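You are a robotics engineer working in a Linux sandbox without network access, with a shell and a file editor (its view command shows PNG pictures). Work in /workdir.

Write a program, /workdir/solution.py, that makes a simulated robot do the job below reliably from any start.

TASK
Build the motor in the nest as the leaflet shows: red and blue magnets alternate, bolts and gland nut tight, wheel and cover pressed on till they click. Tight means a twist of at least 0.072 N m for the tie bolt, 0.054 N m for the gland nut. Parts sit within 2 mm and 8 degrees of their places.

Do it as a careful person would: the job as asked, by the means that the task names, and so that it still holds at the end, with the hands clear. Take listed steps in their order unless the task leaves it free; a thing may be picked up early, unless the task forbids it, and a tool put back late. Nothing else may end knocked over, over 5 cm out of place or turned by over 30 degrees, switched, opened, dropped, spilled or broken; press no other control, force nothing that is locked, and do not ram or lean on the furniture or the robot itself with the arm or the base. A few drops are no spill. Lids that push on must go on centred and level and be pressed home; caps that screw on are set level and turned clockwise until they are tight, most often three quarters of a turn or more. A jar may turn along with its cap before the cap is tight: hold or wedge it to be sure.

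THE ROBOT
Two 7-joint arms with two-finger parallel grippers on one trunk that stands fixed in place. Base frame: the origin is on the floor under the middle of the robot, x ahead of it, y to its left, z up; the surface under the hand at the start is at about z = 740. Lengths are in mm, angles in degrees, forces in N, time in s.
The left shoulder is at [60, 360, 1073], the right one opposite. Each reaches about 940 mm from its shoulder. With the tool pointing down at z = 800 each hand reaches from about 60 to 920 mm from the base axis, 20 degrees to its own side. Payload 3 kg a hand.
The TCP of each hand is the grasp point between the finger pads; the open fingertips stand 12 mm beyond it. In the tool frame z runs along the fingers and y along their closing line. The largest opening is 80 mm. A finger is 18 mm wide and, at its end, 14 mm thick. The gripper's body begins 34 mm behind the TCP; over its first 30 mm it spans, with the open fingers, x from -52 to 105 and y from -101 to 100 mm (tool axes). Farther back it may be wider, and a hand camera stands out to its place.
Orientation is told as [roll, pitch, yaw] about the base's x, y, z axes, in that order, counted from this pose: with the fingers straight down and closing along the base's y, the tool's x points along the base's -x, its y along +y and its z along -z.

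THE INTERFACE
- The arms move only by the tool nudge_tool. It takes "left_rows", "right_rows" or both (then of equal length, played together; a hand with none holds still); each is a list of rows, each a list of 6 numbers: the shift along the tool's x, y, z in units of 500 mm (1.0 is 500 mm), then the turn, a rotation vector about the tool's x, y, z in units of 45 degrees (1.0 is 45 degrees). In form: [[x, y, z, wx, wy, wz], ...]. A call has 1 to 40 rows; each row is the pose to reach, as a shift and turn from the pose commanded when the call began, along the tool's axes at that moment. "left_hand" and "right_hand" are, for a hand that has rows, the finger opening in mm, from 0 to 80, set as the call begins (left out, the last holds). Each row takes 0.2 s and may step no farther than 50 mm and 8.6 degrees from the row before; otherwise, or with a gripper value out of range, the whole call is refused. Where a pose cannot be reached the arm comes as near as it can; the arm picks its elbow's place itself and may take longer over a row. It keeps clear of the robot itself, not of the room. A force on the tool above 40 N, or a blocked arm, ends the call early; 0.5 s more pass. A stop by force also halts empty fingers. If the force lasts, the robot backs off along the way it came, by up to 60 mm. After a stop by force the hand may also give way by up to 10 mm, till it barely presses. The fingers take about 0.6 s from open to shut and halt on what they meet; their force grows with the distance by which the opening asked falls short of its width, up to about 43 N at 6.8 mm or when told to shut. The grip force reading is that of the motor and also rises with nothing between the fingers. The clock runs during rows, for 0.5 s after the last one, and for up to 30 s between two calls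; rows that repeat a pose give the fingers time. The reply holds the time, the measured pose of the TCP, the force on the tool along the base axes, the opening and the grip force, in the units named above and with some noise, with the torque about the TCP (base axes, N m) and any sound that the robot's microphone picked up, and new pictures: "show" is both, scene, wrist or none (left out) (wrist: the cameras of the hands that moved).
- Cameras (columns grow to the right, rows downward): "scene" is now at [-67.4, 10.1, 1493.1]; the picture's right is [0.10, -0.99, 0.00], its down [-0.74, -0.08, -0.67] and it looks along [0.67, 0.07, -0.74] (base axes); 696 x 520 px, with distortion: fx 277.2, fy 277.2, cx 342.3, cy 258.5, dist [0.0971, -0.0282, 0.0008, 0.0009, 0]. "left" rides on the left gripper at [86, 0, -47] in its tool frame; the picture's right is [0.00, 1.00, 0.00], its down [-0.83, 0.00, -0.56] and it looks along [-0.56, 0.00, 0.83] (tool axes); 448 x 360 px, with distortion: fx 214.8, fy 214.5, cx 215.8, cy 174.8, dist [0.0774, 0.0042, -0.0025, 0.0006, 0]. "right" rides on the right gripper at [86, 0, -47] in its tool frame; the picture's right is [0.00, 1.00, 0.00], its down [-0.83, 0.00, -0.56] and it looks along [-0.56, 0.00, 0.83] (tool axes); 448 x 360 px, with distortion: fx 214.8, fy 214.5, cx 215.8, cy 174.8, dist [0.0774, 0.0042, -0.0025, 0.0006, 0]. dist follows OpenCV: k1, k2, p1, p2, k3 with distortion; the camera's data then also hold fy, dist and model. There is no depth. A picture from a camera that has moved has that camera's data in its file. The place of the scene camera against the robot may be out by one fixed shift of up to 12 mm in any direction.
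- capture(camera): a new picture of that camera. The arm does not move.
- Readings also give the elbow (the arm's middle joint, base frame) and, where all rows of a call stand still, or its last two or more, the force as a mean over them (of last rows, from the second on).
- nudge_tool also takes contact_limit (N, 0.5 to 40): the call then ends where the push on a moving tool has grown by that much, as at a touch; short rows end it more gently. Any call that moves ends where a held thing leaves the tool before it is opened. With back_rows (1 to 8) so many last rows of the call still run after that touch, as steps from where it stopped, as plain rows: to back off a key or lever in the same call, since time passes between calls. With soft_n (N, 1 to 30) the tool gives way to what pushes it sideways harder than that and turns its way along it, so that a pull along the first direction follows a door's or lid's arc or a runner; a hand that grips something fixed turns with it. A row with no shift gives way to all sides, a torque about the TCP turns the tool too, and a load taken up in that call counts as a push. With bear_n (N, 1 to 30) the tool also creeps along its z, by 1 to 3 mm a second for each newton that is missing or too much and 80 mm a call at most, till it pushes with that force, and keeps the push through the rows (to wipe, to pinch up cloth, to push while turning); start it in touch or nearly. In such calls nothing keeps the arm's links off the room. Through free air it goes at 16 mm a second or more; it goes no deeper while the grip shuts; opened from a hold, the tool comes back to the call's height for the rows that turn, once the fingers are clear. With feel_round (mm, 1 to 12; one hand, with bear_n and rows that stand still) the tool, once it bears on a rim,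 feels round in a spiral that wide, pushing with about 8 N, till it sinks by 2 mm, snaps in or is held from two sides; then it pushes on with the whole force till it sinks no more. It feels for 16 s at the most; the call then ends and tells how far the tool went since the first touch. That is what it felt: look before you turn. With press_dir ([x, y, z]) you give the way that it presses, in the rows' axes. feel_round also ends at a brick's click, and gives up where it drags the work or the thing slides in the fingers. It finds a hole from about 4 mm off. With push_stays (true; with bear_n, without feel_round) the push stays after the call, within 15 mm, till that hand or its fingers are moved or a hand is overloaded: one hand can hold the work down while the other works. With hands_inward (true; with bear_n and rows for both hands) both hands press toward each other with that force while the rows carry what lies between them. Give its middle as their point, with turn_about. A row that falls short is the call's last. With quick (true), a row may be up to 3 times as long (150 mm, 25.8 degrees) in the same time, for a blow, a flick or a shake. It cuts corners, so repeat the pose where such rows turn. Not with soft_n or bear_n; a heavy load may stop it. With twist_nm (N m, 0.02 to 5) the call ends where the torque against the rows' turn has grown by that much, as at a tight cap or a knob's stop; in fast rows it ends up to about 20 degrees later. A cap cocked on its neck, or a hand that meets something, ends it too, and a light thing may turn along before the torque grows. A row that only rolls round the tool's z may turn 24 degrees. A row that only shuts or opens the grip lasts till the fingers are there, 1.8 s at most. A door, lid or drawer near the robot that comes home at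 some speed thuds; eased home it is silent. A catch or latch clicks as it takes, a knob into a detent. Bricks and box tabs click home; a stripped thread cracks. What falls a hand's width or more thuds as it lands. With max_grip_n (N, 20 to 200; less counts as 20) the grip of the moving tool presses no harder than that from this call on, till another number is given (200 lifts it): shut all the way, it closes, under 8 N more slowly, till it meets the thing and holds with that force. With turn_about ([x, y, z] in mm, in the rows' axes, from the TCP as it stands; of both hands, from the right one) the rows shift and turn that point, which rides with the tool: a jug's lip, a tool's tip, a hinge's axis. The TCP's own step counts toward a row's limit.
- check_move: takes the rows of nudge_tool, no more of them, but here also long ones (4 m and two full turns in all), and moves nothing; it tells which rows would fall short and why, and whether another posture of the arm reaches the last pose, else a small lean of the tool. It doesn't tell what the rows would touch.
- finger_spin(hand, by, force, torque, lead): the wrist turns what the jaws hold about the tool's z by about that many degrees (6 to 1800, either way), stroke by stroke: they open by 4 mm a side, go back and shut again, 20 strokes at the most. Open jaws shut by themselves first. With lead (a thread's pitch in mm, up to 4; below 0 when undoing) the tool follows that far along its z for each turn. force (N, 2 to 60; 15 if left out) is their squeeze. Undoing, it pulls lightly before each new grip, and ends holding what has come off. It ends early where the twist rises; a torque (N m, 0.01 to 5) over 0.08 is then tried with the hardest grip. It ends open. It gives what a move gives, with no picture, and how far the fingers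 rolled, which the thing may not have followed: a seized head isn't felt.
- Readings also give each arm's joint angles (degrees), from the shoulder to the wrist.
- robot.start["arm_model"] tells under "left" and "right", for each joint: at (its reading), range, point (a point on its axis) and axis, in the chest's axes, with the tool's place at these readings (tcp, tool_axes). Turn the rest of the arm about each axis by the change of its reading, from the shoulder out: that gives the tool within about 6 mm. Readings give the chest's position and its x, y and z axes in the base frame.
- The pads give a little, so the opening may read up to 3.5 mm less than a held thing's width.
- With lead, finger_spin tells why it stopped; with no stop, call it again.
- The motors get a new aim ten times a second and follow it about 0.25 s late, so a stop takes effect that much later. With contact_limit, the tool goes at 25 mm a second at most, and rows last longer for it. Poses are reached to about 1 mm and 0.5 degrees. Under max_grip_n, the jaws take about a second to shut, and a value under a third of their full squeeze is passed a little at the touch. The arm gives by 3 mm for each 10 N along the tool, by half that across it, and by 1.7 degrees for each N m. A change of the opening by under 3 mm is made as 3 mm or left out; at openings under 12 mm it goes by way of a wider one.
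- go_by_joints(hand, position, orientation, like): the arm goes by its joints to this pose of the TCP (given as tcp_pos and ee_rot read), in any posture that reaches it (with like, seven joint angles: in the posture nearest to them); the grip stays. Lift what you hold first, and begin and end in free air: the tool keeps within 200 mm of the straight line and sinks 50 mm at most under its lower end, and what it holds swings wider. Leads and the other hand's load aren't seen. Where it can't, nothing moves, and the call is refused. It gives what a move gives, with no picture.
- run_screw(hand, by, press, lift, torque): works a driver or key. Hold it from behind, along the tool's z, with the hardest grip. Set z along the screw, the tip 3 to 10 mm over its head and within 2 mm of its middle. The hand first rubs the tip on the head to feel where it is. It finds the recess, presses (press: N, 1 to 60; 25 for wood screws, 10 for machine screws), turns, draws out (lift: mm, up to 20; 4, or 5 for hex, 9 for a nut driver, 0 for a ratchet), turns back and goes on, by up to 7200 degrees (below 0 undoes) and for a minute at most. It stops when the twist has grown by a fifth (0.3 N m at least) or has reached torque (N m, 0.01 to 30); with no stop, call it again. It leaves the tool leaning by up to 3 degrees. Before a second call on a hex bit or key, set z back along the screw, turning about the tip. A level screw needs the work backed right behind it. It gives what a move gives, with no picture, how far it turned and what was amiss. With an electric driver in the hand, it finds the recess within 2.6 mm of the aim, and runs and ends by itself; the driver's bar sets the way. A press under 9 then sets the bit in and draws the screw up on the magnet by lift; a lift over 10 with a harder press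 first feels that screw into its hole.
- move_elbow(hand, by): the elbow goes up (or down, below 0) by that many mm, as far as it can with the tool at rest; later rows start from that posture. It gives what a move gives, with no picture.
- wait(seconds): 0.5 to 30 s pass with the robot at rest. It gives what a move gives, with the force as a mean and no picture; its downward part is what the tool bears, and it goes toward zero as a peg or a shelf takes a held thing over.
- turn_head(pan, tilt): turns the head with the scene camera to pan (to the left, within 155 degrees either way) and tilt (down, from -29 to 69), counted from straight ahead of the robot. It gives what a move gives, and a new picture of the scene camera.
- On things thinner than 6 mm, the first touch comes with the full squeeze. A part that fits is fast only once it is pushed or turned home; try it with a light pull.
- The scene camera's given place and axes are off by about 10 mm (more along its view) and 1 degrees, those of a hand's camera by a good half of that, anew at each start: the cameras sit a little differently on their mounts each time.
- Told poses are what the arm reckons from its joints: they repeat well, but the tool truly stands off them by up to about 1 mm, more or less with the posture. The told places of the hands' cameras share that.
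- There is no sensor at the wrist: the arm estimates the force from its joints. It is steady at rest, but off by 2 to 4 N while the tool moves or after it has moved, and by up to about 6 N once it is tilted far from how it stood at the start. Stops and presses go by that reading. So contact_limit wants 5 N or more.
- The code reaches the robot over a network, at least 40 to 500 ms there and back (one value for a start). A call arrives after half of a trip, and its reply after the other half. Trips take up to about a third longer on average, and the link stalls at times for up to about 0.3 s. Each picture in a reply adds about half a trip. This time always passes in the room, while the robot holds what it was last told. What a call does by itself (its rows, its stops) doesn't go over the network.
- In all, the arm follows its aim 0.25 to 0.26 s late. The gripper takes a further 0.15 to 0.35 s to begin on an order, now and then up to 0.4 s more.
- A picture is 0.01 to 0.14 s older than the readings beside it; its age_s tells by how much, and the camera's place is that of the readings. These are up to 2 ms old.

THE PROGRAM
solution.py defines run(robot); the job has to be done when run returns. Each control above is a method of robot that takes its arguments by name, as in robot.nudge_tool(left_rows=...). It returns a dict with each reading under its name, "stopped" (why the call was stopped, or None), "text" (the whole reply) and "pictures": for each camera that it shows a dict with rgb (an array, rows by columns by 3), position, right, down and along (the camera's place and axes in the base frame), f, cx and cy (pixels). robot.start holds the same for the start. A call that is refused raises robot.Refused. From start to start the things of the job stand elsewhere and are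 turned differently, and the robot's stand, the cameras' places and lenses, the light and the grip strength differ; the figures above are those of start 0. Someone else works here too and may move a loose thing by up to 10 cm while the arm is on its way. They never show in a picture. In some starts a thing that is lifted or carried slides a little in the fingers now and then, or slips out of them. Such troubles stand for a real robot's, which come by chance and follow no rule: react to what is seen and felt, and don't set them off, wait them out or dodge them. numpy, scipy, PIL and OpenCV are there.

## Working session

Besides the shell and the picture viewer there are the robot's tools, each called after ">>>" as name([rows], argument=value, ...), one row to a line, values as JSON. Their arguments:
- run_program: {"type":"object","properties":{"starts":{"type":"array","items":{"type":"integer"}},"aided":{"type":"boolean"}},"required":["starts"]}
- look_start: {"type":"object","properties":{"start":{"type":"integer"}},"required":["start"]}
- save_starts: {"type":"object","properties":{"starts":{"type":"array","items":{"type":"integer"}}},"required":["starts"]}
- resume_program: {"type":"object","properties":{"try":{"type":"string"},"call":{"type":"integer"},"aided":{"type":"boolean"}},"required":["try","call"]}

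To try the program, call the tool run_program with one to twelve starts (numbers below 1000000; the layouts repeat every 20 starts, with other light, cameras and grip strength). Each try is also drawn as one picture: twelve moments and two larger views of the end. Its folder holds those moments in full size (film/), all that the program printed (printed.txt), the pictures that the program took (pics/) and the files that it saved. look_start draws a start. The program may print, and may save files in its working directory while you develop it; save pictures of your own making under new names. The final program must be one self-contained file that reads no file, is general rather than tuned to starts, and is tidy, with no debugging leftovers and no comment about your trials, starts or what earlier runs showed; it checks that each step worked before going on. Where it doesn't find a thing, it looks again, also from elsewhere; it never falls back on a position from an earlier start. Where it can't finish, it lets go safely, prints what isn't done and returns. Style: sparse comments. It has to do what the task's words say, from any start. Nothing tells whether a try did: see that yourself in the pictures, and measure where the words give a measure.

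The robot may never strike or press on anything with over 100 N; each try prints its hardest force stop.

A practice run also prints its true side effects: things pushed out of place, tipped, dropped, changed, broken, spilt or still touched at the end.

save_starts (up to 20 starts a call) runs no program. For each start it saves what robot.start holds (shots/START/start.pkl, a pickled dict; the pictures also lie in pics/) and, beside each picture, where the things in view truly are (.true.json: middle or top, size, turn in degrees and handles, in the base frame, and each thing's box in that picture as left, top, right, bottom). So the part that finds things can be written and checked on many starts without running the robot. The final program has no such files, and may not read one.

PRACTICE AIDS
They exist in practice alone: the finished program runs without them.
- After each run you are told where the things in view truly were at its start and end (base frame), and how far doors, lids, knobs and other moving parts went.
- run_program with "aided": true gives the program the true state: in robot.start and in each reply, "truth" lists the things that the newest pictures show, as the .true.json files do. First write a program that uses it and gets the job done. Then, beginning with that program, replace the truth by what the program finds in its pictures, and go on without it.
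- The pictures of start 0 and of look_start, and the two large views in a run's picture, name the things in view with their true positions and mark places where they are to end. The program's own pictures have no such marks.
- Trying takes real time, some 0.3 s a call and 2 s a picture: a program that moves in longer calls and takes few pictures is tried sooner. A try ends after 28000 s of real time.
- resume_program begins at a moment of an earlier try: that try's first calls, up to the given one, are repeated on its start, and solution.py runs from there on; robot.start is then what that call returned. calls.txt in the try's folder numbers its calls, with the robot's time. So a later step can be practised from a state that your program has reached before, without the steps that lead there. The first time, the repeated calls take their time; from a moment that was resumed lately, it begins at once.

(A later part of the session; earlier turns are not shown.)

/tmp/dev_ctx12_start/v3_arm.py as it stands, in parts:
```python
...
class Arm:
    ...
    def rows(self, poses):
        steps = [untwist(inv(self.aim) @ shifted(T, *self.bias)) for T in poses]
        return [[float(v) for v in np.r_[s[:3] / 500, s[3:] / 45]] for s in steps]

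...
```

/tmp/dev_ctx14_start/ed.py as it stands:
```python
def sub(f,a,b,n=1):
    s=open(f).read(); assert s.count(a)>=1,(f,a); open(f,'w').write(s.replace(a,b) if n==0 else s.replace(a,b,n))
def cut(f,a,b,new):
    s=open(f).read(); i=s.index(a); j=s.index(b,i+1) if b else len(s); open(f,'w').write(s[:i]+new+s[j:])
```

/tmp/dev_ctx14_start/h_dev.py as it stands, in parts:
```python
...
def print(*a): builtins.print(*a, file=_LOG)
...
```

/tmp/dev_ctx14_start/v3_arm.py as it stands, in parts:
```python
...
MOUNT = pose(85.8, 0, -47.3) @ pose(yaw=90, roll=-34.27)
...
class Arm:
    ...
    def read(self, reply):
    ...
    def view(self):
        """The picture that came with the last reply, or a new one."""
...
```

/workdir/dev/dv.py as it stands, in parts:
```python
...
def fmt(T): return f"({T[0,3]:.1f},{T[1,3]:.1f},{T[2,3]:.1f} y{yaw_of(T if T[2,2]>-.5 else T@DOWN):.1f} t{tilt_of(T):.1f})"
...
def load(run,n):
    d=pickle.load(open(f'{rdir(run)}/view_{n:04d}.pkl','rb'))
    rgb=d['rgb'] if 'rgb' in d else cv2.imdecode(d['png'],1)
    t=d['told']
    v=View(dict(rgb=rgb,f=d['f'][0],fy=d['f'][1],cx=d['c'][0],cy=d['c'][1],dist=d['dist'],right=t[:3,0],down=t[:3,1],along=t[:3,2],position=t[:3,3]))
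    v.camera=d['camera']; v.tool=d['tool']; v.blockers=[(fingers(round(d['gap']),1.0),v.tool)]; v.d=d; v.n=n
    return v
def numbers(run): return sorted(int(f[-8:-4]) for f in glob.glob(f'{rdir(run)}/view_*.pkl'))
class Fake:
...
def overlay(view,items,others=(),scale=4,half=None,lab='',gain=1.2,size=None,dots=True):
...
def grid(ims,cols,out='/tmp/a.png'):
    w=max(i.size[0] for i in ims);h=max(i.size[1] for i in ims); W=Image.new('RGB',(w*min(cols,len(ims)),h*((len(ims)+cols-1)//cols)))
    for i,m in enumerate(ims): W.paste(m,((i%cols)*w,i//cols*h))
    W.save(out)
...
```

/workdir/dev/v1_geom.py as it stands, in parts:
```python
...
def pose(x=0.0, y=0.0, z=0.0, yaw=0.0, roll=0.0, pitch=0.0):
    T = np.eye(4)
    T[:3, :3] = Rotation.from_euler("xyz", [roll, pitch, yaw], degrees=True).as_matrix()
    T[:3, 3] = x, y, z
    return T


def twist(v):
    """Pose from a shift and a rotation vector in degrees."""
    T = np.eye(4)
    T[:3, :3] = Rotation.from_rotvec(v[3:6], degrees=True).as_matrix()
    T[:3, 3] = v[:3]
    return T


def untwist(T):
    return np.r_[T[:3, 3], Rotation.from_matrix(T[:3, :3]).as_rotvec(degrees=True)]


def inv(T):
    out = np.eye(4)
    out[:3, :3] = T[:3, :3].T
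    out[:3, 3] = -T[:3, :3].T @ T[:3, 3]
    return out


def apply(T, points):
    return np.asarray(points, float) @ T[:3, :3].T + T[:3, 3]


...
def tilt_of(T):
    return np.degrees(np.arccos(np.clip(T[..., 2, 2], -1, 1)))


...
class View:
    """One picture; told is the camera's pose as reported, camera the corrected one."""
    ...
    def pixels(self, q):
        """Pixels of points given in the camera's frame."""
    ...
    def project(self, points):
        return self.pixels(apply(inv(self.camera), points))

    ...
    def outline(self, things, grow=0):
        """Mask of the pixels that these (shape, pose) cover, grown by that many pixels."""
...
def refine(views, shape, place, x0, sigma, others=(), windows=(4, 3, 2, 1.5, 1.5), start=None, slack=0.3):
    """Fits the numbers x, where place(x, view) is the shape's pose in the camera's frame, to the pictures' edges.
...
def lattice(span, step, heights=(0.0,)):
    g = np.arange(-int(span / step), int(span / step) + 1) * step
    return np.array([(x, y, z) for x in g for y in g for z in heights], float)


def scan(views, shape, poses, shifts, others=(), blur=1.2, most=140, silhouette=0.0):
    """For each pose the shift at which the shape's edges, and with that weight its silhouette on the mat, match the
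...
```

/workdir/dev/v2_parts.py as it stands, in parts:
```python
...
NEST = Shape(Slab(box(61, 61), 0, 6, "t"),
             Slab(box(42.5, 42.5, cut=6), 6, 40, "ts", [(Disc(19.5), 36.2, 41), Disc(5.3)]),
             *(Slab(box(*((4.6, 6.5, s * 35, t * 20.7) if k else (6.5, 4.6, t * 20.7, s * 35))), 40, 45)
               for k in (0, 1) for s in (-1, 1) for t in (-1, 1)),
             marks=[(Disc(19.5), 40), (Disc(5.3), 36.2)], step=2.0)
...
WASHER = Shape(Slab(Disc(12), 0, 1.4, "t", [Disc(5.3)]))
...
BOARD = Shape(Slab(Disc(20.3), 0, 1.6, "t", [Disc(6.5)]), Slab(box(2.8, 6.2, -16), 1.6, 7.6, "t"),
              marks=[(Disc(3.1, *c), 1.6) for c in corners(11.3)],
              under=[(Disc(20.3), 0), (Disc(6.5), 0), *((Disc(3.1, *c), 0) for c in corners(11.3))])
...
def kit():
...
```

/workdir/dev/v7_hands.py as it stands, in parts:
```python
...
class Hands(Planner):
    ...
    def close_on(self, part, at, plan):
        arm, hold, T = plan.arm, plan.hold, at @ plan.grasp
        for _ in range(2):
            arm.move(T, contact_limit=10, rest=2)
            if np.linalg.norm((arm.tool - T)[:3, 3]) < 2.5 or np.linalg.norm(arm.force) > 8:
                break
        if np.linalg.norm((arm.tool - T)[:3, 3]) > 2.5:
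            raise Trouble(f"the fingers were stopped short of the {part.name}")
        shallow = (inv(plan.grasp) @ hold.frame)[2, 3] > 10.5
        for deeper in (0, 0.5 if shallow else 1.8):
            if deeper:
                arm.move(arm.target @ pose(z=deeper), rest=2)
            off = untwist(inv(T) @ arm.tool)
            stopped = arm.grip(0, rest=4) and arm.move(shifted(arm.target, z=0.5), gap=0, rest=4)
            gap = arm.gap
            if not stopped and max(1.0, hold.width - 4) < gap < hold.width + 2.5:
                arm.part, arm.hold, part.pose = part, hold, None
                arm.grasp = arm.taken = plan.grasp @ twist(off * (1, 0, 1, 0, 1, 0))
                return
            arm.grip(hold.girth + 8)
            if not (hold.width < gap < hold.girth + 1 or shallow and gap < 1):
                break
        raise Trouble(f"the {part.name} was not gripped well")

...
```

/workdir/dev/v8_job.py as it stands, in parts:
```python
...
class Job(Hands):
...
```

>>> resume_program(try="041_start396", call=302, aided=true)

```text
start 396: the program ran to its end; ended at 961 s after 21 calls; force stops 0; side effects: none; picture: runs/042_start396/film.png
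truly, at the start (base frame, mm): front flange middle [412.0, 68.0, 747.0], turned -48.0 degrees; wound stator middle [429.0, -134.0, 766.0], turned 120.0 degrees; rear shield middle [508.0, 291.0, 752.0], turned -47.0 degrees; slotted rotor middle [725.0, 112.0, 797.0], turned 91.0 degrees; sealed bearing middle [650.0, 161.0, 761.0], turned -90.0 degrees; sealed bearing middle [650.0, 219.0, 761.0], turned -90.0 degrees; balance ring middle [650.0, 277.0, 761.0], turned -90.0 degrees; preload washer middle [650.0, 335.0, 758.0], turned -90.0 degrees; red magnet middle [520.0, -166.0, 759.0], turned -90.0 degrees; blue magnet middle [520.0, -238.0, 759.0], turned -90.0 degrees; red magnet middle [520.0, -202.0, 759.0], turned -90.0 degrees; blue magnet middle [520.0, -274.0, 759.0], turned -90.0 degrees; hall board middle [535.0, -360.0, 761.0], turned -90.0 degrees; tie bolt middle [675.0, -141.0, 779.0], turned -90.0 degrees; tie bolt middle [675.0, -177.0, 779.0], turned -90.0 degrees; tie bolt middle [675.0, -213.0, 779.0], turned -90.0 degrees
truly, at the end (base frame, mm): front flange middle [570.0, -50.0, 784.0], turned 0.0 degrees; wound stator middle [568.0, -50.0, 814.0], turned -90.0 degrees; rear shield middle [508.0, 291.0, 752.0], turned -47.0 degrees; slotted rotor middle [570.0, -50.0, 809.0], turned 92.0 degrees; sealed bearing middle [570.0, -50.0, 841.0], turned -113.0 degrees; balance ring middle [570.0, -50.0, 833.0], turned -119.0 degrees; preload washer middle [645.0, 311.0, 749.0], turned -94.0 degrees; hall board middle [535.0, -360.0, 761.0], turned -90.0 degrees; tie bolt middle [675.0, -141.0, 779.0], turned -90.0 degrees; tie bolt middle [675.0, -177.0, 779.0], turned -90.0 degrees; tie bolt middle [675.0, -213.0, 779.0], turned -90.0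 degrees; tie bolt middle [675.0, -249.0, 779.0], turned -90.0 degrees; encoder wheel middle [610.0, -397.0, 745.0], turned 138.0 degrees; encoder cover middle [451.0, -458.0, 756.0], turned 88.0 degrees; gland nut middle [323.0, -277.0, 748.0], turned 49.0 degrees; taped stock carton middle [950.0, 420.0, 785.0], turned -87.0 degrees
plan (75.8,361.8,20.3 y45.0 t179.8) lean 0.16162055312939003 grasp (0.0,0.0,12.6 y45.0 t180.0) opening 37
at [ 0.2   0.21 -0.35] [ 0.8 -1.3  1.6]
0 tool (75.9,361.9,20.0 y44.9 t179.8) target (75.9,361.8,20.1 y44.9 t179.8) force [ 0.8 -1.3  1.6] [ 0.7 -1.2  1.5] gap 0.0 None
1 tool (75.9,361.9,20.0 y44.9 t179.8) target (75.9,361.9,20.0 y44.9 t179.8) force [ 0.8 -1.2  1.5] [ 0.8 -1.3  1.6] gap 0.0 None
2 tool (76.1,362.1,19.0 y44.9 t179.8) target (76.1,362.1,19.0 y44.9 t179.8) force [ 0.3 -1.2  2.6] [ 0.2 -1.1  2.6] gap 0.0 None
3 tool (76.2,362.1,19.0 y44.9 t179.8) target (76.2,362.1,19.0 y44.9 t179.8) force [ 0.3 -1.2  2.6] [ 0.2 -1.1  2.7] gap 0.0 None
4 tool (76.0,362.1,18.0 y44.9 t179.8) target (76.0,362.1,18.0 y44.9 t179.8) force [0.  0.  1.6] [0.  0.  1.5] gap 0.0 None
5 tool (76.0,362.1,18.0 y44.9 t179.8) target (76.0,362.1,18.0 y44.9 t179.8) force [0.  0.  1.5] [-0.1 -0.1  1.5] gap 0.0 None
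ERR RuntimeError()
```

```bash
cd /workdir/dev; grep -h calibrated ../runs/041_start*/log.txt | cut -c1-130; grep -h "gripped left\|lowered\|pressed\|^== " ../runs/041_start396/log.txt | cut -c1-100 | sed 's/ j \[.*//' | head -24; cat ../runs/042_start396/log.txt | cut -c1-150; ls ../runs/042_start396/ ../runs/042_start396/film
```

```text
calibrated left [ 4.9   3.83 -5.86 -0.34  0.03 -0.19] bias [-0.14  0.03 -0.34] (621.4,150.4,740.0 y0.1 t0.0)
calibrated right [  3.01   6.44 -14.32   0.41   0.41  -0.26] bias [-1.27 -0.    1.23] (621.4,150.4,740.0 y0.1 t0.0)
calibrated left [ 0.31 -1.74 -2.37 -0.38  0.13 -0.07] bias [0.39 0.38 0.2 ] (669.7,99.7,740.0 y0.0 t0.0)
calibrated right [-0.91  0.4   9.09  0.31 -0.04 -0.09] bias [0.62 0.13 0.75] (669.7,99.7,740.0 y0.0 t0.0)
calibrated left [ 1.55  0.79  1.28 -0.28  0.4  -0.32] bias [0.04 0.27 0.11] (619.8,0.3,740.0 y-0.1 t0.0)
calibrated right [ 9.14 -0.75 -6.65 -0.13 -0.04  0.86] bias [0.17 0.47 1.29] (619.8,0.3,740.0 y-0.1 t0.0)
calibrated left [ 2.98  0.82  3.06 -0.25  0.09 -0.12] bias [-0.05  0.11 -0.28] (719.7,-50.4,740.0 y0.0 t0.0)
calibrated right [ 3.   -0.71 -0.57  0.02  0.49  0.14] bias [0.79 0.25 1.02] (719.7,-50.4,740.0 y0.0 t0.0)
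calibrated left [-1.76 -2.13 -3.38 -0.28 -0.55 -0.4 ] bias [ 0.02 -0.3  -0.13] (570.1,50.0,740.0 y-0.0 t0.0)
calibrated right [ 4.42 -0.44  3.26  0.15 -0.43  0.37] bias [ 0.97 -1.1   1.26] (570.1,50.0,740.0 y-0.0 t0.0)
calibrated left [ -1.43   1.62 -11.18  -0.5    0.3    0.31] bias [-0.03 -0.02  0.  ] (670.3,49.7,740.0 y0.0 t0.0)
calibrated right [ 0.91  2.6  -4.36 -0.05  0.49 -0.12] bias [ 0.31 -0.15  0.85] (670.3,49.7,740.0 y0.0 t0.0)
calibrated left [ 5.1  -0.73 -4.91  0.64 -0.25 -0.04] bias [-0.21  0.22  0.15] (619.6,99.2,740.0 y0.0 t0.0)
calibrated right [ 6.65  0.24  3.74 -0.34 -0.18  0.77] bias [-0.14  0.33  0.41] (619.6,99.2,740.0 y0.0 t0.0)
calibrated left [-0.78 -0.07 -3.28 -0.39 -0.01  0.06] bias [ 0.13 -0.08 -0.3 ] (619.6,100.8,740.0 y0.1 t0.0)
calibrated right [ 1.7   1.19 -4.32 -0.02 -0.27 -0.08] bias [ 0.06 -1.38  0.92] (619.6,100.8,740.0 y0.1 t0.0)
calibrated left [ 0.81 -6.68  7.14 -0.25  0.14  0.21] bias [ 0.29 -0.07 -0.02] (620.2,-0.3,740.0 y0.0 t0.0)
calibrated right [ 1.4  -1.12  4.71  0.11  0.17  0.31] bias [-0.22 -0.04  0.78] (620.2,-0.3,740.0 y0.0 t0.0)
calibrated left [  0.22  -0.16 -19.49   0.12  -0.27  -0.35] bias [-0.2  -1.52  5.32] (570.0,-50.6,740.0 y0.0 t0.0)
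calibrated right [ 3.19  1.17 -2.52 -0.01  0.58  0.35] bias [ 0.09 -0.06  0.78] (570.0,-50.6,740.0 y0.0 t0.0)
calibrated left [ 0.97  0.3   3.56 -0.18  0.3   0.12] bias [-0.07  0.24 -0.09] (620.1,149.5,740.0 y0.0 t0.0)
calibrated right [0.44 4.67 3.61 0.15 0.13 0.12] bias [0.07 0.47 0.69] (620.1,149.5,740.0 y0.0 t0.0)
calibrated left [-2.15  0.68 -4.37 -0.01 -0.23  0.03] bias [ 0.06  0.16 -0.09] (619.4,-0.2,740.0 y-0.0 t0.0)
calibrated right [-0.89  8.08  0.27 -0.49  0.26 -0.03] bias [ 0.92 -0.63  0.75] (619.4,-0.2,740.0 y-0.0 t0.0)
== g  t=0
== fit flange t=235
   gripped left (0.0,0.2,13.4 y-90.0 t179.8) lean 0 cost 2 gap 59.1
   gripped left (-0.0,-0.0,14.8 y-90.0 t179.8) lean 0 cost 2 gap 59.1
   lowered to 0.2 (0.1,0.1,38.2 y90.0 t0.1) force [ 1.6 -2.3  1. ]
== fit front bearing t=322
   gripped left (0.2,-0.1,14.6 y-15.0 t179.8) lean 0 cost 2 gap 24.3
   lowered to -0.2 (0.5,0.7,48.6 y-15.1 t0.1) force [ 1.  -0.4  1.8]
   pressed -5.0
== fit rotor t=363
   gripped left (0.4,-0.2,93.6 y-30.0 t179.9) lean 0 cost 3 gap 9.5
   lowered to 0.2 (0.4,-0.2,12.2 y-0.0 t0.2) force [ 2.1 -0.2  1. ]
== square_up rotor t=396
== fit magnet 1 t=396
   lowered to 0.4 (-0.5,11.8,74.3 y-0.3 t0.3) force [ 1.8 -0.4  3. ]
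== fit magnet 2 t=436
   lowered to 0.2 (-0.2,-10.8,74.4 y-0.7 t0.2) force [ 1.2 -0.8  3.1]
== fit magnet 3 t=470
   lowered to 14.7 (11.8,0.4,89.4 y-91.0 t0.1) force [ 1.6 -0.1  3. ]
== fit magnet 4 t=527
   lowered to -0.5 (-11.1,0.9,74.0 y-88.4 t0.3) force [ 0.2 -1.5  1.9]
== square_up rotor t=563
== fit balance ring t=563
   gripped left (-0.5,0.1,7.9 y-15.0 t179.8) lean 0 cost 2 gap 30.0
   confirm v303 True 0.97 [ 0.25  0.21 -0.02 -0.03 -0.04  0.  ] (75.7,361.8,8.0 y0.0 t0.0) TRUE[75, 362, 9] z8..10 y-94 t0
   confirm v304 True 0.94 [-0.16  0.28  0.    0.15 -0.12  0.  ] (74.6,361.1,8.0 y0.0 t0.2) TRUE[75, 362, 9] z8..10 y-94 t0
   confirm v304 True 0.75 [ 0.04 -0.09 -0.31 -0.13  0.03 -0.  ] (75.8,361.7,7.7 y-0.0 t0.2) TRUE[75, 362, 9] z8..10 y-94 t0
Traceback (most recent call last):
  File "solution.py", line 2257, in run
    job.fetch(p)
    ~~~~~~~~~^^^
  File "solution.py", line 1792, in fetch
    if self.pick(part, plan):
       ~~~~~~~~~^^^^^^^^^^^^
  File "solution.py", line 1671, in pick
    self.close_on(part, part.pose, plan)
    ~~~~~~~~~~~~~^^^^^^^^^^^^^^^^^^^^^^^
  File "solution.py", line 2252, in close_on
    raise RuntimeError
RuntimeError
../runs/042_start396/:
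calls.txt
film
film.png
log.txt
pics
printed.txt
solution.py
view_0303.pkl
view_0304.pkl

../runs/042_start396/film:
00_0s.png
01_41s.png
02_72s.png
03_110s.png
04_164s.png
05_209s.png
06_302s.png
07_383s.png
08_546s.png
09_762s.png
10_850s.png
11_961s.png
```

```bash
cd /workdir/dev; grep calibrated ../runs/0[234]*/log.txt | python3 -c "
import sys,re,numpy as np
R=[]
for l in sys.stdin:
    m=re.match(r'../runs/(.*?)/log.txt:calibrated (\w+) \[(.*?)\] bias \[(.*?)\]',l)
    if m: R.append((m[1],m[2],np.array(m[3].split(),float),np.array(m[4].split(),float)))
print(len(R))
for s in ('left','right'):
    B=np.array([r[3] for r in R if r[1]==s]); F=np.array([r[2] for r in R if r[1]==s]); print(s,len(B),np.median(B,0).round(2),B.std(0).round(2),'fix sd',F.std(0).round(2),np.abs(F).max(0))
    for r in R:
        if r[1]==s and (np.abs(r[3]-np.median(B,0))>(1.7,1.7,.9)).any(): print('  ',r)
"; ls /tmp/cases | wc -l
```

```text
198
left 99 [ 0.    0.03 -0.06] [0.21 0.26 0.61] fix sd [3.87 3.25 6.   0.35 0.33 0.33] [11.31  9.15 19.49  1.08  0.93  0.95]
   ('027_start220', 'left', array([ -2.05,  -4.61, -14.44,   0.41,  -0.27,  -0.2 ]), array([-0.11, -0.39,  1.25]))
   ('032_start286', 'left', array([-5.83,  9.1 ,  1.29,  0.46, -0.18, -0.45]), array([0.32, 0.67, 0.94]))
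   ('041_start396', 'left', array([  0.22,  -0.16, -19.49,   0.12,  -0.27,  -0.35]), array([-0.2 , -1.52,  5.32]))
right 99 [ 0.08 -0.05  0.85] [0.58 0.61 0.73] fix sd [3.34 3.63 6.36 0.32 0.29 0.35] [10.52  9.2  19.97  0.88  0.94  1.19]
   ('029_start262', 'right', array([-3.35,  9.2 ,  0.09, -0.73,  0.12,  0.01]), array([-0.29, -0.57,  1.84]))
   ('029_start264', 'right', array([ -4.27,   3.1 , -19.97,   0.29,   0.51,  -0.5 ]), array([0.53, 0.35, 6.54]))
   ('029_start266', 'right', array([  9.04,   0.09, -17.98,   0.12,  -0.  ,   0.24]), array([-0.96,  0.64,  4.54]))
   ('036_start323', 'right', array([-1.41,  1.8 ,  5.6 , -0.  ,  0.41,  0.23]), array([ 0.64, -1.93,  0.79]))
219
```

```bash
cd /workdir/dev; cat > /tmp/k.py <<'E'
exec(open('/workdir/dev/dv.py').read())
run,side=sys.argv[1:3] if 'sys' in dir() else __import__('sys').argv[1:3]
ns=numbers(run); ns=ns[:14] if side=='left' else ns[14:28]
V=[load(run,n) for n in ns]; print([v.d['side'][0] for v in V])
for v in V: v.camera=v.told
views,overview=V[:8],V[8:]; nest=views[1].d['nest']; print(fmt(nest), NESTS[int(run.split('start')[1])%20])
marks = np.array([(0, 0, 40), (40, 40, 40), (-40, 40, 40), (0, -40, 40)])
sc=[scan([view], NEST, [nest], lattice(26, 2.0), blur=1.6)[0] for view in views]
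print([(round(s,2),fmt(inv(nest)@T)) for s,T in sc])
seen = [view.project(apply(T, marks)) for view,(s,T) in zip(views,sc)]
sigma = np.array([6, 6, 6, 0.8, 0.8, 0.8, 20, 20, 0.7, 3])
def place(x, view): return inv(view.told @ twist(x[:6])) @ nest @ pose(*x[6:])
def misfit(x): return np.concatenate([(v.pixels(apply(place(x, v), marks)) - uv).ravel() / 2 for v, uv in zip(views, seen)] + [x / sigma])
first = least_squares(misfit, np.zeros(10), loss="cauchy").x; print(first)
f=refine(views, NEST, place, np.zeros(10), sigma / 4, (), (7, 5, 4, 3, 2), first, 0.15); print(f.x,f.score)
g=refine(views + overview, NEST, place, np.zeros(10), sigma / 4, (), (3, 2, 1.5, 1.5), f.x, 0.15); print(g.x,g.score)
for dz in (-16,-8,8):
  x=first.copy(); x[2]=dz
  f=refine(views, NEST, place, np.zeros(10), sigma / 4, (), (7, 5, 4, 3, 2), x, 0.15)
  g=refine(views + overview, NEST, place, np.zeros(10), sigma / 4, (), (3, 2, 1.5, 1.5), f.x, 0.15); print(dz,g.x,g.score)
E
sed -i '1a import sys' /tmp/k.py; export OMP_NUM_THREADS=1; python3 /tmp/k.py 041_start396 left; ls ../runs/029_start264/ | head -3; python3 /tmp/k.py 029_start264 right; python3 /tmp/k.py 029_start266 right
```

```text
['l', 'l', 'l', 'l', 'l', 'l', 'l', 'l', 'l', 'l', 'l', 'l', 'l', 'l']
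(575.0,-51.0,740.0 y0.0 t0.0) [570. -50. 740.]
[(0.73, '(0.0,0.0,0.0 y0.0 t0.0)'), (0.5, '(-4.0,0.0,0.0 y0.0 t0.0)'), (0.44, '(0.0,8.0,0.0 y0.0 t0.0)'), (0.55, '(-4.0,-2.0,0.0 y0.0 t0.0)'), (0.56, '(-8.0,-4.0,0.0 y0.0 t0.0)'), (0.63, '(-8.0,-4.0,0.0 y0.0 t0.0)'), (0.5, '(-8.0,0.0,0.0 y0.0 t0.0)'), (0.68, '(-10.0,4.0,0.0 y0.0 t0.0)')]
[ 0.39  1.41 -3.94  1.15 -0.27  0.37 -5.23  1.02 -0.11 -0.36]
[ -0.02   0.14 -18.08   0.22  -0.22  -0.31  -5.     0.45   0.11  -0.  ] 0.8747512838290844
[  0.22  -0.17 -19.49   0.12  -0.27  -0.35  -5.     0.42  -0.     0.02] 0.859909093194484
-16 [  0.22  -0.17 -19.49   0.12  -0.27  -0.35  -5.     0.42  -0.     0.02] 0.8599150214980319
-8 [  0.22  -0.16 -19.49   0.12  -0.27  -0.35  -5.     0.42  -0.     0.02] 0.8599123599429989
8 [  0.22  -0.16 -19.49   0.12  -0.27  -0.35  -5.     0.42  -0.     0.02] 0.8599165960930224
calls.txt
film
film.png
['r', 'r', 'r', 'r', 'r', 'r', 'r', 'r', 'r', 'r', 'r', 'r', 'r', 'r']
(719.5,-49.6,740.0 y0.0 t0.0) [720. -50. 740.]
[(0.6, '(0.0,0.0,0.0 y0.0 t0.0)'), (0.44, '(4.0,4.0,0.0 y0.0 t0.0)'), (0.44, '(6.0,-0.0,0.0 y0.0 t0.0)'), (0.42, '(-0.0,-4.0,0.0 y0.0 t0.0)'), (0.54, '(-6.0,2.0,0.0 y0.0 t0.0)'), (0.51, '(-0.0,-2.0,0.0 y0.0 t0.0)'), (0.42, '(-2.0,2.0,0.0 y0.0 t0.0)'), (0.6, '(-4.0,-6.0,0.0 y0.0 t0.0)')]
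[-3.95 -2.55 -1.6  -0.14  0.28 -0.33  1.88 -0.29 -0.34  0.34]
[ -3.35   3.08 -18.12   0.37   0.23  -0.02   0.61  -2.21  -0.79  -0.64] 0.7492702514713764
[ -4.27   3.1  -19.97   0.29   0.51  -0.5    0.69  -2.1   -0.6   -0.06] 0.7263532545278251
-16 [ -4.27   3.1  -19.97   0.29   0.51  -0.5    0.69  -2.1   -0.6   -0.06] 0.7263717902312757
-8 [ -4.27   3.1  -19.97   0.29   0.51  -0.5    0.69  -2.1   -0.6   -0.06] 0.7263507435115638
8 [ -4.27   3.1  -19.97   0.29   0.51  -0.5    0.69  -2.1   -0.6   -0.06] 0.7263729159099324
['r', 'r', 'r', 'r', 'r', 'r', 'r', 'r', 'r', 'r', 'r', 'r', 'r', 'r']
(569.8,49.9,740.0 y0.1 t0.0) [570.  50. 740.]
[(0.7, '(8.0,-4.0,0.0 y0.0 t0.0)'), (0.45, '(10.0,-6.0,0.0 y0.0 t0.0)'), (0.47, '(-4.0,-6.0,0.0 y0.0 t0.0)'), (0.48, '(8.0,8.0,0.0 y0.0 t0.0)'), (0.55, '(4.0,8.0,0.0 y0.0 t0.0)'), (0.49, '(4.0,6.0,0.0 y0.0 t0.0)'), (0.5, '(-6.0,6.0,0.0 y0.0 t0.0)'), (0.66, '(-12.0,4.0,0.0 y0.0 t0.0)')]
[ 7.25 -1.61 -2.18  0.33  0.17  0.16  0.26  0.51 -0.29 -0.12]
[  8.73   0.65 -16.76   0.29   0.09   0.02  -0.29  -0.13  -0.28   0.05] 0.7825309449067164
[  9.04   0.09 -17.98   0.12  -0.     0.24  -0.26  -0.16  -0.29  -0.19] 0.7645235315238595
-16 [  9.04   0.09 -17.98   0.12  -0.     0.24  -0.26  -0.16  -0.29  -0.19] 0.764527621702668
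-8 [  9.04   0.09 -17.98   0.12  -0.     0.24  -0.26  -0.16  -0.29  -0.19] 0.7645252306125346
8 [  9.04   0.09 -17.98   0.12  -0.     0.24  -0.26  -0.16  -0.29  -0.19] 0.7645179826690357
```

>>> save_starts(starts=[396,264,266,220,286,323])

```text
shots/396: start.pkl, pics/000_scene.true.json, pics/000_right.true.json, pics/000_left.true.json
shots/264: start.pkl, pics/000_scene.true.json, pics/000_right.true.json, pics/000_left.true.json
shots/266: start.pkl, pics/000_scene.true.json, pics/000_right.true.json, pics/000_left.true.json
shots/220: start.pkl, pics/000_scene.true.json, pics/000_right.true.json, pics/000_left.true.json
shots/286: start.pkl, pics/000_scene.true.json, pics/000_right.true.json, pics/000_left.true.json
shots/323: start.pkl, pics/000_scene.true.json, pics/000_right.true.json, pics/000_left.true.json
```

```bash
cd /workdir/dev; sed -n 44,87p v3_arm.py; cat > /tmp/k.py <<'E'
exec(open('/workdir/dev/dv.py').read())
for n in sorted(int(x) for x in os.listdir('/workdir/shots')):
    job=Job(Fake(n)); out=[]
    for a in job.arms:
        v=View(job.robot.start['pictures'][a.side]); out.append(untwist(inv(MOUNT)@inv(a.told)@v.told))
    if n>100 or np.abs(out).max()>.5 or n<3: print(n,*out)
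E
OMP_NUM_THREADS=1 python3 /tmp/k.py; grep -n "MOUNT\|\.bias\|\.shift\b" v*.py
```

```text
class Arm:
    """One arm. Its poses are in the frame that its camera's reported place defines."""

    def __init__(self, robot, side):
        self.robot, self.side = robot, side
        self.sign = 1 if side == "left" else -1
        start = robot.start
        model = start["arm_model"][side]
        chest, axes = np.array(start["chest position"]), np.array(start["chest axes"])
        self.pivots, self.axes = chest + model["point"] @ axes, model["axis"] @ axes
        self.zero, self.limits, self.shoulder = np.array(model["at"]), np.array(model["range"]).T, self.pivots[0]
        self.end = pose(*chest + model["tcp"] @ axes)
        self.end[:3, :3] = Rotation.from_matrix((model["tool_axes"] @ axes).T).as_matrix()
        self.home = pose(360, self.sign * 380, 1090) @ DOWN
        self.fix, self.shift, self.bias = np.eye(4), np.zeros(3), np.zeros(3)
        self.part = self.grasp = self.taken = self.hold = None
        self.clicks, self.cramped = 0, False
        self.read(start)
        self.aim = self.told.copy()
        self.opening = self.gap

    def read(self, reply):
        key = self.side + "_"
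        roll, pitch, yaw = reply[key + "ee_rot"]
        self.told = pose(*reply[key + "tcp_pos"], yaw, roll, pitch) @ DOWN
        self.force = np.array(reply[key + "contact_force"], float)
        self.gap, self.joints = reply[key + "finger_gap"], np.array(reply[key + "joint angles"])
        self.reply = reply
        self.clicks += any("heard" in line and ("click" in line or "snap" in line) for line in reply["text"].splitlines())
        return reply

    @property
    def tool(self):
        return shifted(self.told, *-self.bias)

    @property
    def target(self):
        return shifted(self.aim, *-self.bias)

    @property
    def load(self):
        """The pose of the part in the hand."""
        return self.tool @ inv(self.grasp)

0 [-0.3  -0.13 -0.02  0.06 -0.03 -0.12] [ 0.55 -1.01  1.13  0.06  0.01 -0.11]
1 [ 0.    0.09 -0.3   0.06  0.04  0.04] [ 0.12 -0.19  1.02 -0.01  0.04  0.03]
2 [ 0.1   0.3   0.09  0.   -0.05 -0.08] [-0.58 -1.08  1.02  0.11  0.01 -0.04]
3 [-0.   -0.05 -0.28  0.07 -0.07 -0.06] [ 0.3  -0.98  0.54  0.02 -0.05 -0.03]
4 [ 0.1  -0.14 -0.33  0.06  0.01 -0.06] [ 0.27 -0.73  1.43  0.08  0.05 -0.02]
5 [ 0.3  -0.33 -0.23 -0.   -0.03  0.05] [ 0.3  -0.39  1.18 -0.01 -0.02  0.04]
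6 [-0.5   0.14 -0.03  0.12 -0.06 -0.02] [ 1.1  -0.79  1.16  0.11 -0.06 -0.  ]
7 [-0.2   0.39  0.14  0.05 -0.04  0.03] [-0.4  -1.37  0.76  0.05 -0.05  0.08]
8 [-0.15 -0.19 -0.25  0.01 -0.   -0.14] [ 0.2  -0.32  1.   -0.   -0.01 -0.11]
9 [-0.2  -0.14 -0.33  0.02  0.05 -0.04] [ 0.55 -0.15  1.11 -0.02  0.04 -0.09]
10 [-0.1  -0.11 -0.2  -0.07 -0.06  0.14] [ 0.2  -0.4   1.3  -0.06 -0.01  0.1 ]
11 [-0.3   0.08  0.06  0.11 -0.07 -0.01] [ 0.6  -0.78  0.8   0.09 -0.04  0.02]
12 [ 0.1   0.08  0.06  0.07 -0.04 -0.04] [ 0.1   0.07  1.14  0.08 -0.02 -0.07]
13 [0.35 0.08 0.06 0.05 0.03 0.06] [-0.6  -0.65  1.13  0.12 -0.02  0.03]
14 [ 0.3  -0.11 -0.2  -0.02  0.1   0.06] [-0.2  -0.03  1.49 -0.01  0.09  0.01]
15 [ 0.4   0.29 -0.1   0.04  0.   -0.02] [-0.32 -1.02  1.18 -0.03 -0.05 -0.01]
16 [-0.3   0.3   0.09 -0.01 -0.01  0.04] [ 0.03 -1.59  0.73  0.   -0.04  0.05]
17 [-0.22 -0.17 -0.11  0.05 -0.    0.04] [ 0.55 -0.65  1.13  0.1  -0.02  0.02]
18 [-0.1  -0.2   0.11  0.07  0.   -0.04] [ 0.55 -0.54  0.96  0.07  0.04 -0.1 ]
19 [-0.15 -0.21 -0.08  0.02 -0.08  0.05] [ 0.5  -0.65  1.13 -0.03 -0.07 -0.01]
220 [-0.2  -0.1   1.39  0.01 -0.03  0.04] [ 0.4  -0.56  0.83  0.04 -0.02  0.05]
264 [0.08 0.35 0.05 0.03 0.04 0.03] [-0.6  -1.05  7.76  0.    0.02  0.06]
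266 [-0.1  -0.05 -0.28  0.04  0.    0.04] [ 0.44 -0.28  5.43  0.07  0.03 -0.01]
286 [ 0.1  -2.19 -0.16  0.06  0.06  0.  ] [ 0.4  -0.1   1.39  0.03  0.1   0.01]
323 [ 0.5   0.    0.    0.13 -0.02  0.13] [-0.32 -0.24  1.41  0.13 -0.03  0.08]
396 [-0.4   0.1   6.24  0.08 -0.03 -0.05] [ 0.4  -0.68  0.99  0.11 -0.05  0.  ]
v3_arm.py:6:MOUNT = pose(85.8, 0, -47.3) @ pose(yaw=90, roll=-34.27)
v3_arm.py:58:        self.fix, self.shift, self.bias = np.eye(4), np.zeros(3), np.zeros(3)
v3_arm.py:77:        return shifted(self.told, *-self.bias)
v3_arm.py:81:        return shifted(self.aim, *-self.bias)
v3_arm.py:205:        poses = [shifted(T, *self.bias) for T in poses]
v3_arm.py:242:        goal = shifted(T, *self.bias)
v3_arm.py:273:        view = View(self.reply["pictures"][self.side], self.fix, self.shift)
v3_arm.py:274:        view.tool = view.told @ inv(MOUNT)
v3_arm.py:276:        self.bias += 0.7 * (self.told[:3, 3] - view.tool[:3, 3] - self.bias)
v4_bench.py:139:            ahead = MOUNT[0, 3] - h * np.tan(np.radians(slant - less))
v4_bench.py:140:            T = arm.leaned(pose(*point, facing + turn) @ pose(ahead, 0, h + MOUNT[2, 3]) @ DOWN, point)
v4_bench.py:147:        open_ones = (i for i in order if unhidden(np.array([point]), (poses[i] @ MOUNT)[:3, 3], things)[0])
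v5_sight.py:146:        arm.shift, arm.bias = arm.shift + change, arm.bias - change
```

```bash
cd /workdir/dev; cp -r /workdir/dev /tmp/dev_ctx15_start; cat > /tmp/e.py <<'E'
exec(open('/workdir/dev/ed.py').read())
sub('v3_arm.py','''        self.opening = self.gap

    def read''','''        self.opening = self.gap
        off = untwist(inv(self.told @ MOUNT) @ View(start["pictures"][side]).told)[:3]
        self.mount = MOUNT @ pose(*(off - 0.5 * np.sign(off)) * (np.abs(off) > 1.7))

    def read''')
sub('v3_arm.py','view.tool = view.told @ inv(MOUNT)','view.tool = view.told @ inv(self.mount)')
sub('v7_hands.py','for deeper in (0, 0.5 if shallow else 1.8):','for deeper in (0, 0.5, 0.5) if shallow else (0, 1.8):')
E
python3 /tmp/e.py; cat > /tmp/ev.py <<'E'
exec(open('/workdir/dev/dv.py').read())
K=kit(); out=[]
for f in sorted(glob.glob('/tmp/cases/*.pkl')):
    c=pickle.load(open(f,'rb')); run,n=c['run'],c['n']; p=K[c['name']]
    vs=[load(run,k) for k in [x for x in numbers(run) if x>=n][:3]]; masks,blobs=c['masks']; rows=[]
    for T,s,cnt in c['fits']:
        P=inv(c['nest'])@T; t,tt=tilt_of(P),c['tt']; dt=min(abs(t-tt),abs(180-t-tt) if p.flips or p.shape is BOARD else 999); e=np.linalg.norm(apply(P,p.shape.middle)-c['true'])
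        o=[v.outline([(p.shape,T)]) for v in vs]
        hit=sum((m[x]>0).sum() for m,x in zip(masks,o)); bare=sum((m[x]<0).sum() for m,x in zip(masks,o)); miss=sum((b&~x).sum() for b,x in zip(blobs,o))
        rows.append((s,hit,bare,miss,dt,e,*P[:3,2]))
    out.append((run,n,c['name'],len(c['cloud']),c['true'],c['tt'],np.array(rows)))
pickle.dump(out,open('/tmp/ev.pkl','wb'))
E
OMP_NUM_THREADS=1 python3 /tmp/ev.py; cat > /tmp/ev2.py <<'E'
import pickle,numpy as np
out=pickle.load(open('/tmp/ev.pkl','rb'))
def good(name,r): return (r[...,4]<=8)&(r[...,5]<=(45 if name=='driver' else 5))
for w in (0,.15,.3,.5,.8,1.2):
    bad=[]
    for run,n,name,k,true,tt,R in out:
        iou=R[:,1]/np.maximum(1,R[:,1:4].sum(1)); i=np.argmax(R[:,0]+w*iou)
        if not good(name,R[i]) and good(name,R).any(): bad.append(f'{run[:3]}_{run[-3:]}:{n}:{name}')
    print(w,len(bad),bad)
print('no good fit',[(f'{run[:3]}_{run[-3:]}:{n}:{name}',k,round(R[:,0].max(),2)) for run,n,name,k,true,tt,R in out if not good(name,R).any()])
for run,n,name,k,true,tt,R in out:
    if 'bolt' in name and 60<tt<120 and good(name,R).any():
        iou=R[:,1]/np.maximum(1,R[:,1:4].sum(1)); i=R[:,0].argmax(); o=np.flatnonzero(R[:,6:]@R[i,6:]<-.9)
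        if len(o): j=o[R[o,0].argmax()]; print(run[-3:],n,R[[i,j],0].round(2),iou[[i,j]].round(2),end=' | ')
E
python3 /tmp/ev2.py
```

```text
0 13 ['036_331:308:stator', '036_334:772:hall board', '036_336:586:hall board', '036_339:101:driver', '037_347:211:stator', '038_360:655:hall board', '038_365:525:hall board', '038_372:348:driver', '038_372:401:hall board', '038_375:513:hall board', '041_380:610:hall board', '041_381:156:magnet 1', '041_399:501:hall board']
0.15 14 ['036_329:445:stator', '036_331:308:stator', '036_334:772:hall board', '036_336:586:hall board', '036_336:657:wheel', '036_339:101:driver', '038_360:655:hall board', '038_365:525:hall board', '038_372:348:driver', '038_372:401:hall board', '038_375:513:hall board', '041_380:610:hall board', '041_381:156:magnet 1', '041_399:501:hall board']
0.3 13 ['036_329:445:stator', '036_331:308:stator', '036_334:772:hall board', '036_336:586:hall board', '036_336:657:wheel', '036_339:101:driver', '038_360:655:hall board', '038_365:525:hall board', '038_372:348:driver', '038_372:401:hall board', '038_375:513:hall board', '041_380:610:hall board', '041_399:501:hall board']
0.5 13 ['036_329:445:stator', '036_331:308:stator', '036_334:772:hall board', '036_336:586:hall board', '036_336:657:wheel', '036_339:101:driver', '038_360:655:hall board', '038_365:525:hall board', '038_372:348:driver', '038_372:401:hall board', '038_375:513:hall board', '041_380:610:hall board', '041_399:501:hall board']
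0.8 12 ['036_329:445:stator', '036_331:308:stator', '036_334:772:hall board', '036_336:586:hall board', '036_336:657:wheel', '038_360:655:hall board', '038_365:525:hall board', '038_372:348:driver', '038_372:401:hall board', '038_375:513:hall board', '041_380:610:hall board', '041_399:501:hall board']
1.2 11 ['036_331:308:stator', '036_334:772:hall board', '036_336:586:hall board', '036_336:657:wheel', '038_360:655:hall board', '038_365:525:hall board', '038_372:348:driver', '038_372:401:hall board', '038_375:513:hall board', '041_380:610:hall board', '041_399:501:hall board']
no good fit [('037_346:334:bolt 4', 178, np.float64(0.32)), ('041_380:582:hall board', 793, np.float64(0.32)), ('041_380:671:hall board', 242, np.float64(0.52)), ('041_386:500:wheel', 3, np.float64(0.23)), ('041_393:413:hall board', 708, np.float64(0.31)), ('041_399:208:stator', 5843, np.float64(0.8))]
329 632 [0.59 0.52] [0.83 0.72] | 331 429 [0.64 0.48] [0.79 0.64] | 334 418 [0.5  0.38] [0.82 0.69] | 334 468 [0.53 0.5 ] [0.75 0.76] | 334 493 [0.54 0.41] [0.8  0.66] | 334 517 [0.55 0.47] [0.75 0.73] | 334 563 [0.52 0.52] [0.71 0.79] | 334 582 [0.57 0.55] [0.81 0.67] | 334 620 [0.52 0.46] [0.76 0.7 ] | 334 670 [0.62 0.55] [0.78 0.69] | 334 695 [0.63 0.52] [0.84 0.66] | 336 481 [0.58 0.48] [0.55 0.38] | 336 506 [0.57 0.49] [0.54 0.46] | 342 520 [0.68 0.49] [0.86 0.71] | 342 559 [0.54 0.41] [0.63 0.54] | 343 274 [0.64 0.58] [0.84 0.68] | 346 360 [0.6  0.44] [0.72 0.61] | 346 386 [0.56 0.49] [0.76 0.68] | 346 420 [0.65 0.5 ] [0.73 0.62] | 356 323 [0.41 0.4 ] [0.22 0.19] | 356 356 [0.6  0.47] [0.73 0.74] | 356 435 [0.55 0.41] [0.77 0.67] | 356 451 [0.58 0.37] [0.8  0.67] | 356 475 [0.62 0.53] [0.87 0.8 ] | 360 410 [0.65 0.51] [0.77 0.66] | 360 495 [0.62 0.5 ] [0.82 0.66] | 365 442 [0.68 0.34] [0.78 0.2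 ] | 367 345 [0.51 0.43] [0.73 0.58] | 367 406 [0.6  0.47] [0.82 0.73] | 370 310 [0.61 0.51] [0.79 0.75] | 380 340 [0.47 0.41] [0.77 0.64] | 380 415 [0.62 0.53] [0.83 0.76] | 380 473 [0.64 0.48] [0.78 0.7 ] | 381 719 [0.67 0.51] [0.73 0.63] | 384 366 [0.55 0.48] [0.78 0.71] | 386 383 [0.48 0.45] [0.71 0.69] | 389 289 [0.58 0.49] [0.58 0.56] | 389 325 [0.53 0.47] [0.68 0.66] | 393 291 [0.6  0.34] [0.77 0.15] | 394 803 [0.7  0.53] [0.8  0.75] | 397 268 [0.45 0.42] [0.79 0.68] | 397 321 [0.55 0.51] [0.7  0.64] | 399 326 [0.66 0.56] [0.82 0.73] | 399 403 [0.61 0.5 ] [0.78 0.67] | 
```

```bash
cd /workdir/dev; cat > /tmp/ev3.py <<'E'
import pickle,numpy as np
np.set_printoptions(precision=2,suppress=True,linewidth=170)
out=pickle.load(open('/tmp/ev.pkl','rb'))
for run,n,name,k,true,tt,R in out:
    if f'{run[-3:]}:{n}' in ('329:445','331:308','336:657','347:211','339:101','372:348'):
        iou=R[:,1]/np.maximum(1,R[:,1:4].sum(1)); print(run,n,name,true,tt)
        for i in sorted({R[:,0].argmax(),(R[:,0]+.6*iou).argmax(),(R[:,4]+R[:,5]).argmin()}): print('   ',R[i,0].round(2),iou[i].round(2),R[i,4:])
print([(run[:3]+'_start'+run[-3:],n,tt,k) for run,n,name,k,true,tt,R in out if name=='hall board'])
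E
python3 /tmp/ev3.py; cat > /tmp/p.py <<'E'
exec(open('/workdir/dev/dv.py').read())
ims=[]
for f in sorted(glob.glob('/tmp/cases/*.pkl')):
    c=pickle.load(open(f,'rb'))
    if c['name']!='hall board': continue
    v=load(c['run'],c['n']); T=c['nest']@pose(*c['true'])
    ims.append(overlay(v,[(WASHER,T)],size=190,half=42,lab=f"{c['run'][-3:]} {c['n']} t{c['tt']:.0f}",gain=1.2,dots=False))
grid(ims,8)
E
OMP_NUM_THREADS=1 python3 /tmp/p.py
```

```text
036_start329 445 stator [-97. 142.  26.] 0.0
    0.68 0.85 [ 0.26  3.58  0.   -0.    1.  ]
    0.68 0.86 [179.74   3.58  -0.     0.    -1.  ]
    0.68 0.86 [ 0.22  2.74  0.   -0.    1.  ]
036_start331 308 stator [-139.  -47.   26.] 0.0
    0.76 0.79 [179.87   1.78  -0.     0.    -1.  ]
    0.76 0.78 [ 0.11  1.77  0.   -0.    1.  ]
036_start336 657 wheel [ -47. -234.   21.] 0.0
    0.48 0.85 [ 0.22  0.7  -0.    0.    1.  ]
    0.47 0.89 [26.33  2.93 -0.44 -0.    0.9 ]
036_start339 101 driver [  89. -205.  151.] 9.0
    0.23 0.83 [ 8.69 40.93 -0.    0.    1.  ]
    0.2 0.86 [ 6.37 41.53  0.    0.05  1.  ]
037_start347 211 stator [-140.   39.   26.] 180.0
    0.59 0.84 [ 0.17  0.22 -0.   -0.   -1.  ]
    0.59 0.84 [ 0.13  0.25 -0.   -0.   -1.  ]
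    0.59 0.83 [179.87   0.24   0.     0.     1.  ]
038_start372 348 driver [ -33. -226.   37.] 77.0
    0.54 0.89 [ 0.28 45.04 -0.97  0.03  0.23]
[('036_start334', 772, 29.0, 913), ('036_start334', 802, 0.0, 514), ('036_start336', 586, 28.0, 1064), ('037_start342', 666, 173.0, 326), ('037_start347', 408, 173.0, 351), ('038_start360', 655, 25.0, 1089), ('038_start365', 525, 37.0, 844), ('038_start365', 543, 0.0, 578), ('038_start372', 401, 29.0, 157), ('038_start372', 425, 0.0, 197), ('038_start375', 513, 28.0, 985), ('041_start380', 582, 40.0, 793), ('041_start380', 610, 37.0, 739), ('041_start380', 629, 0.0, 886), ('041_start380', 671, 0.0, 242), ('041_start393', 413, 41.0, 708), ('041_start396', 425, 0.0, 976), ('041_start399', 501, 28.0, 1100), ('041_start399', 535, 0.0, 1053), ('041_start399', 568, 0.0, 404)]
```

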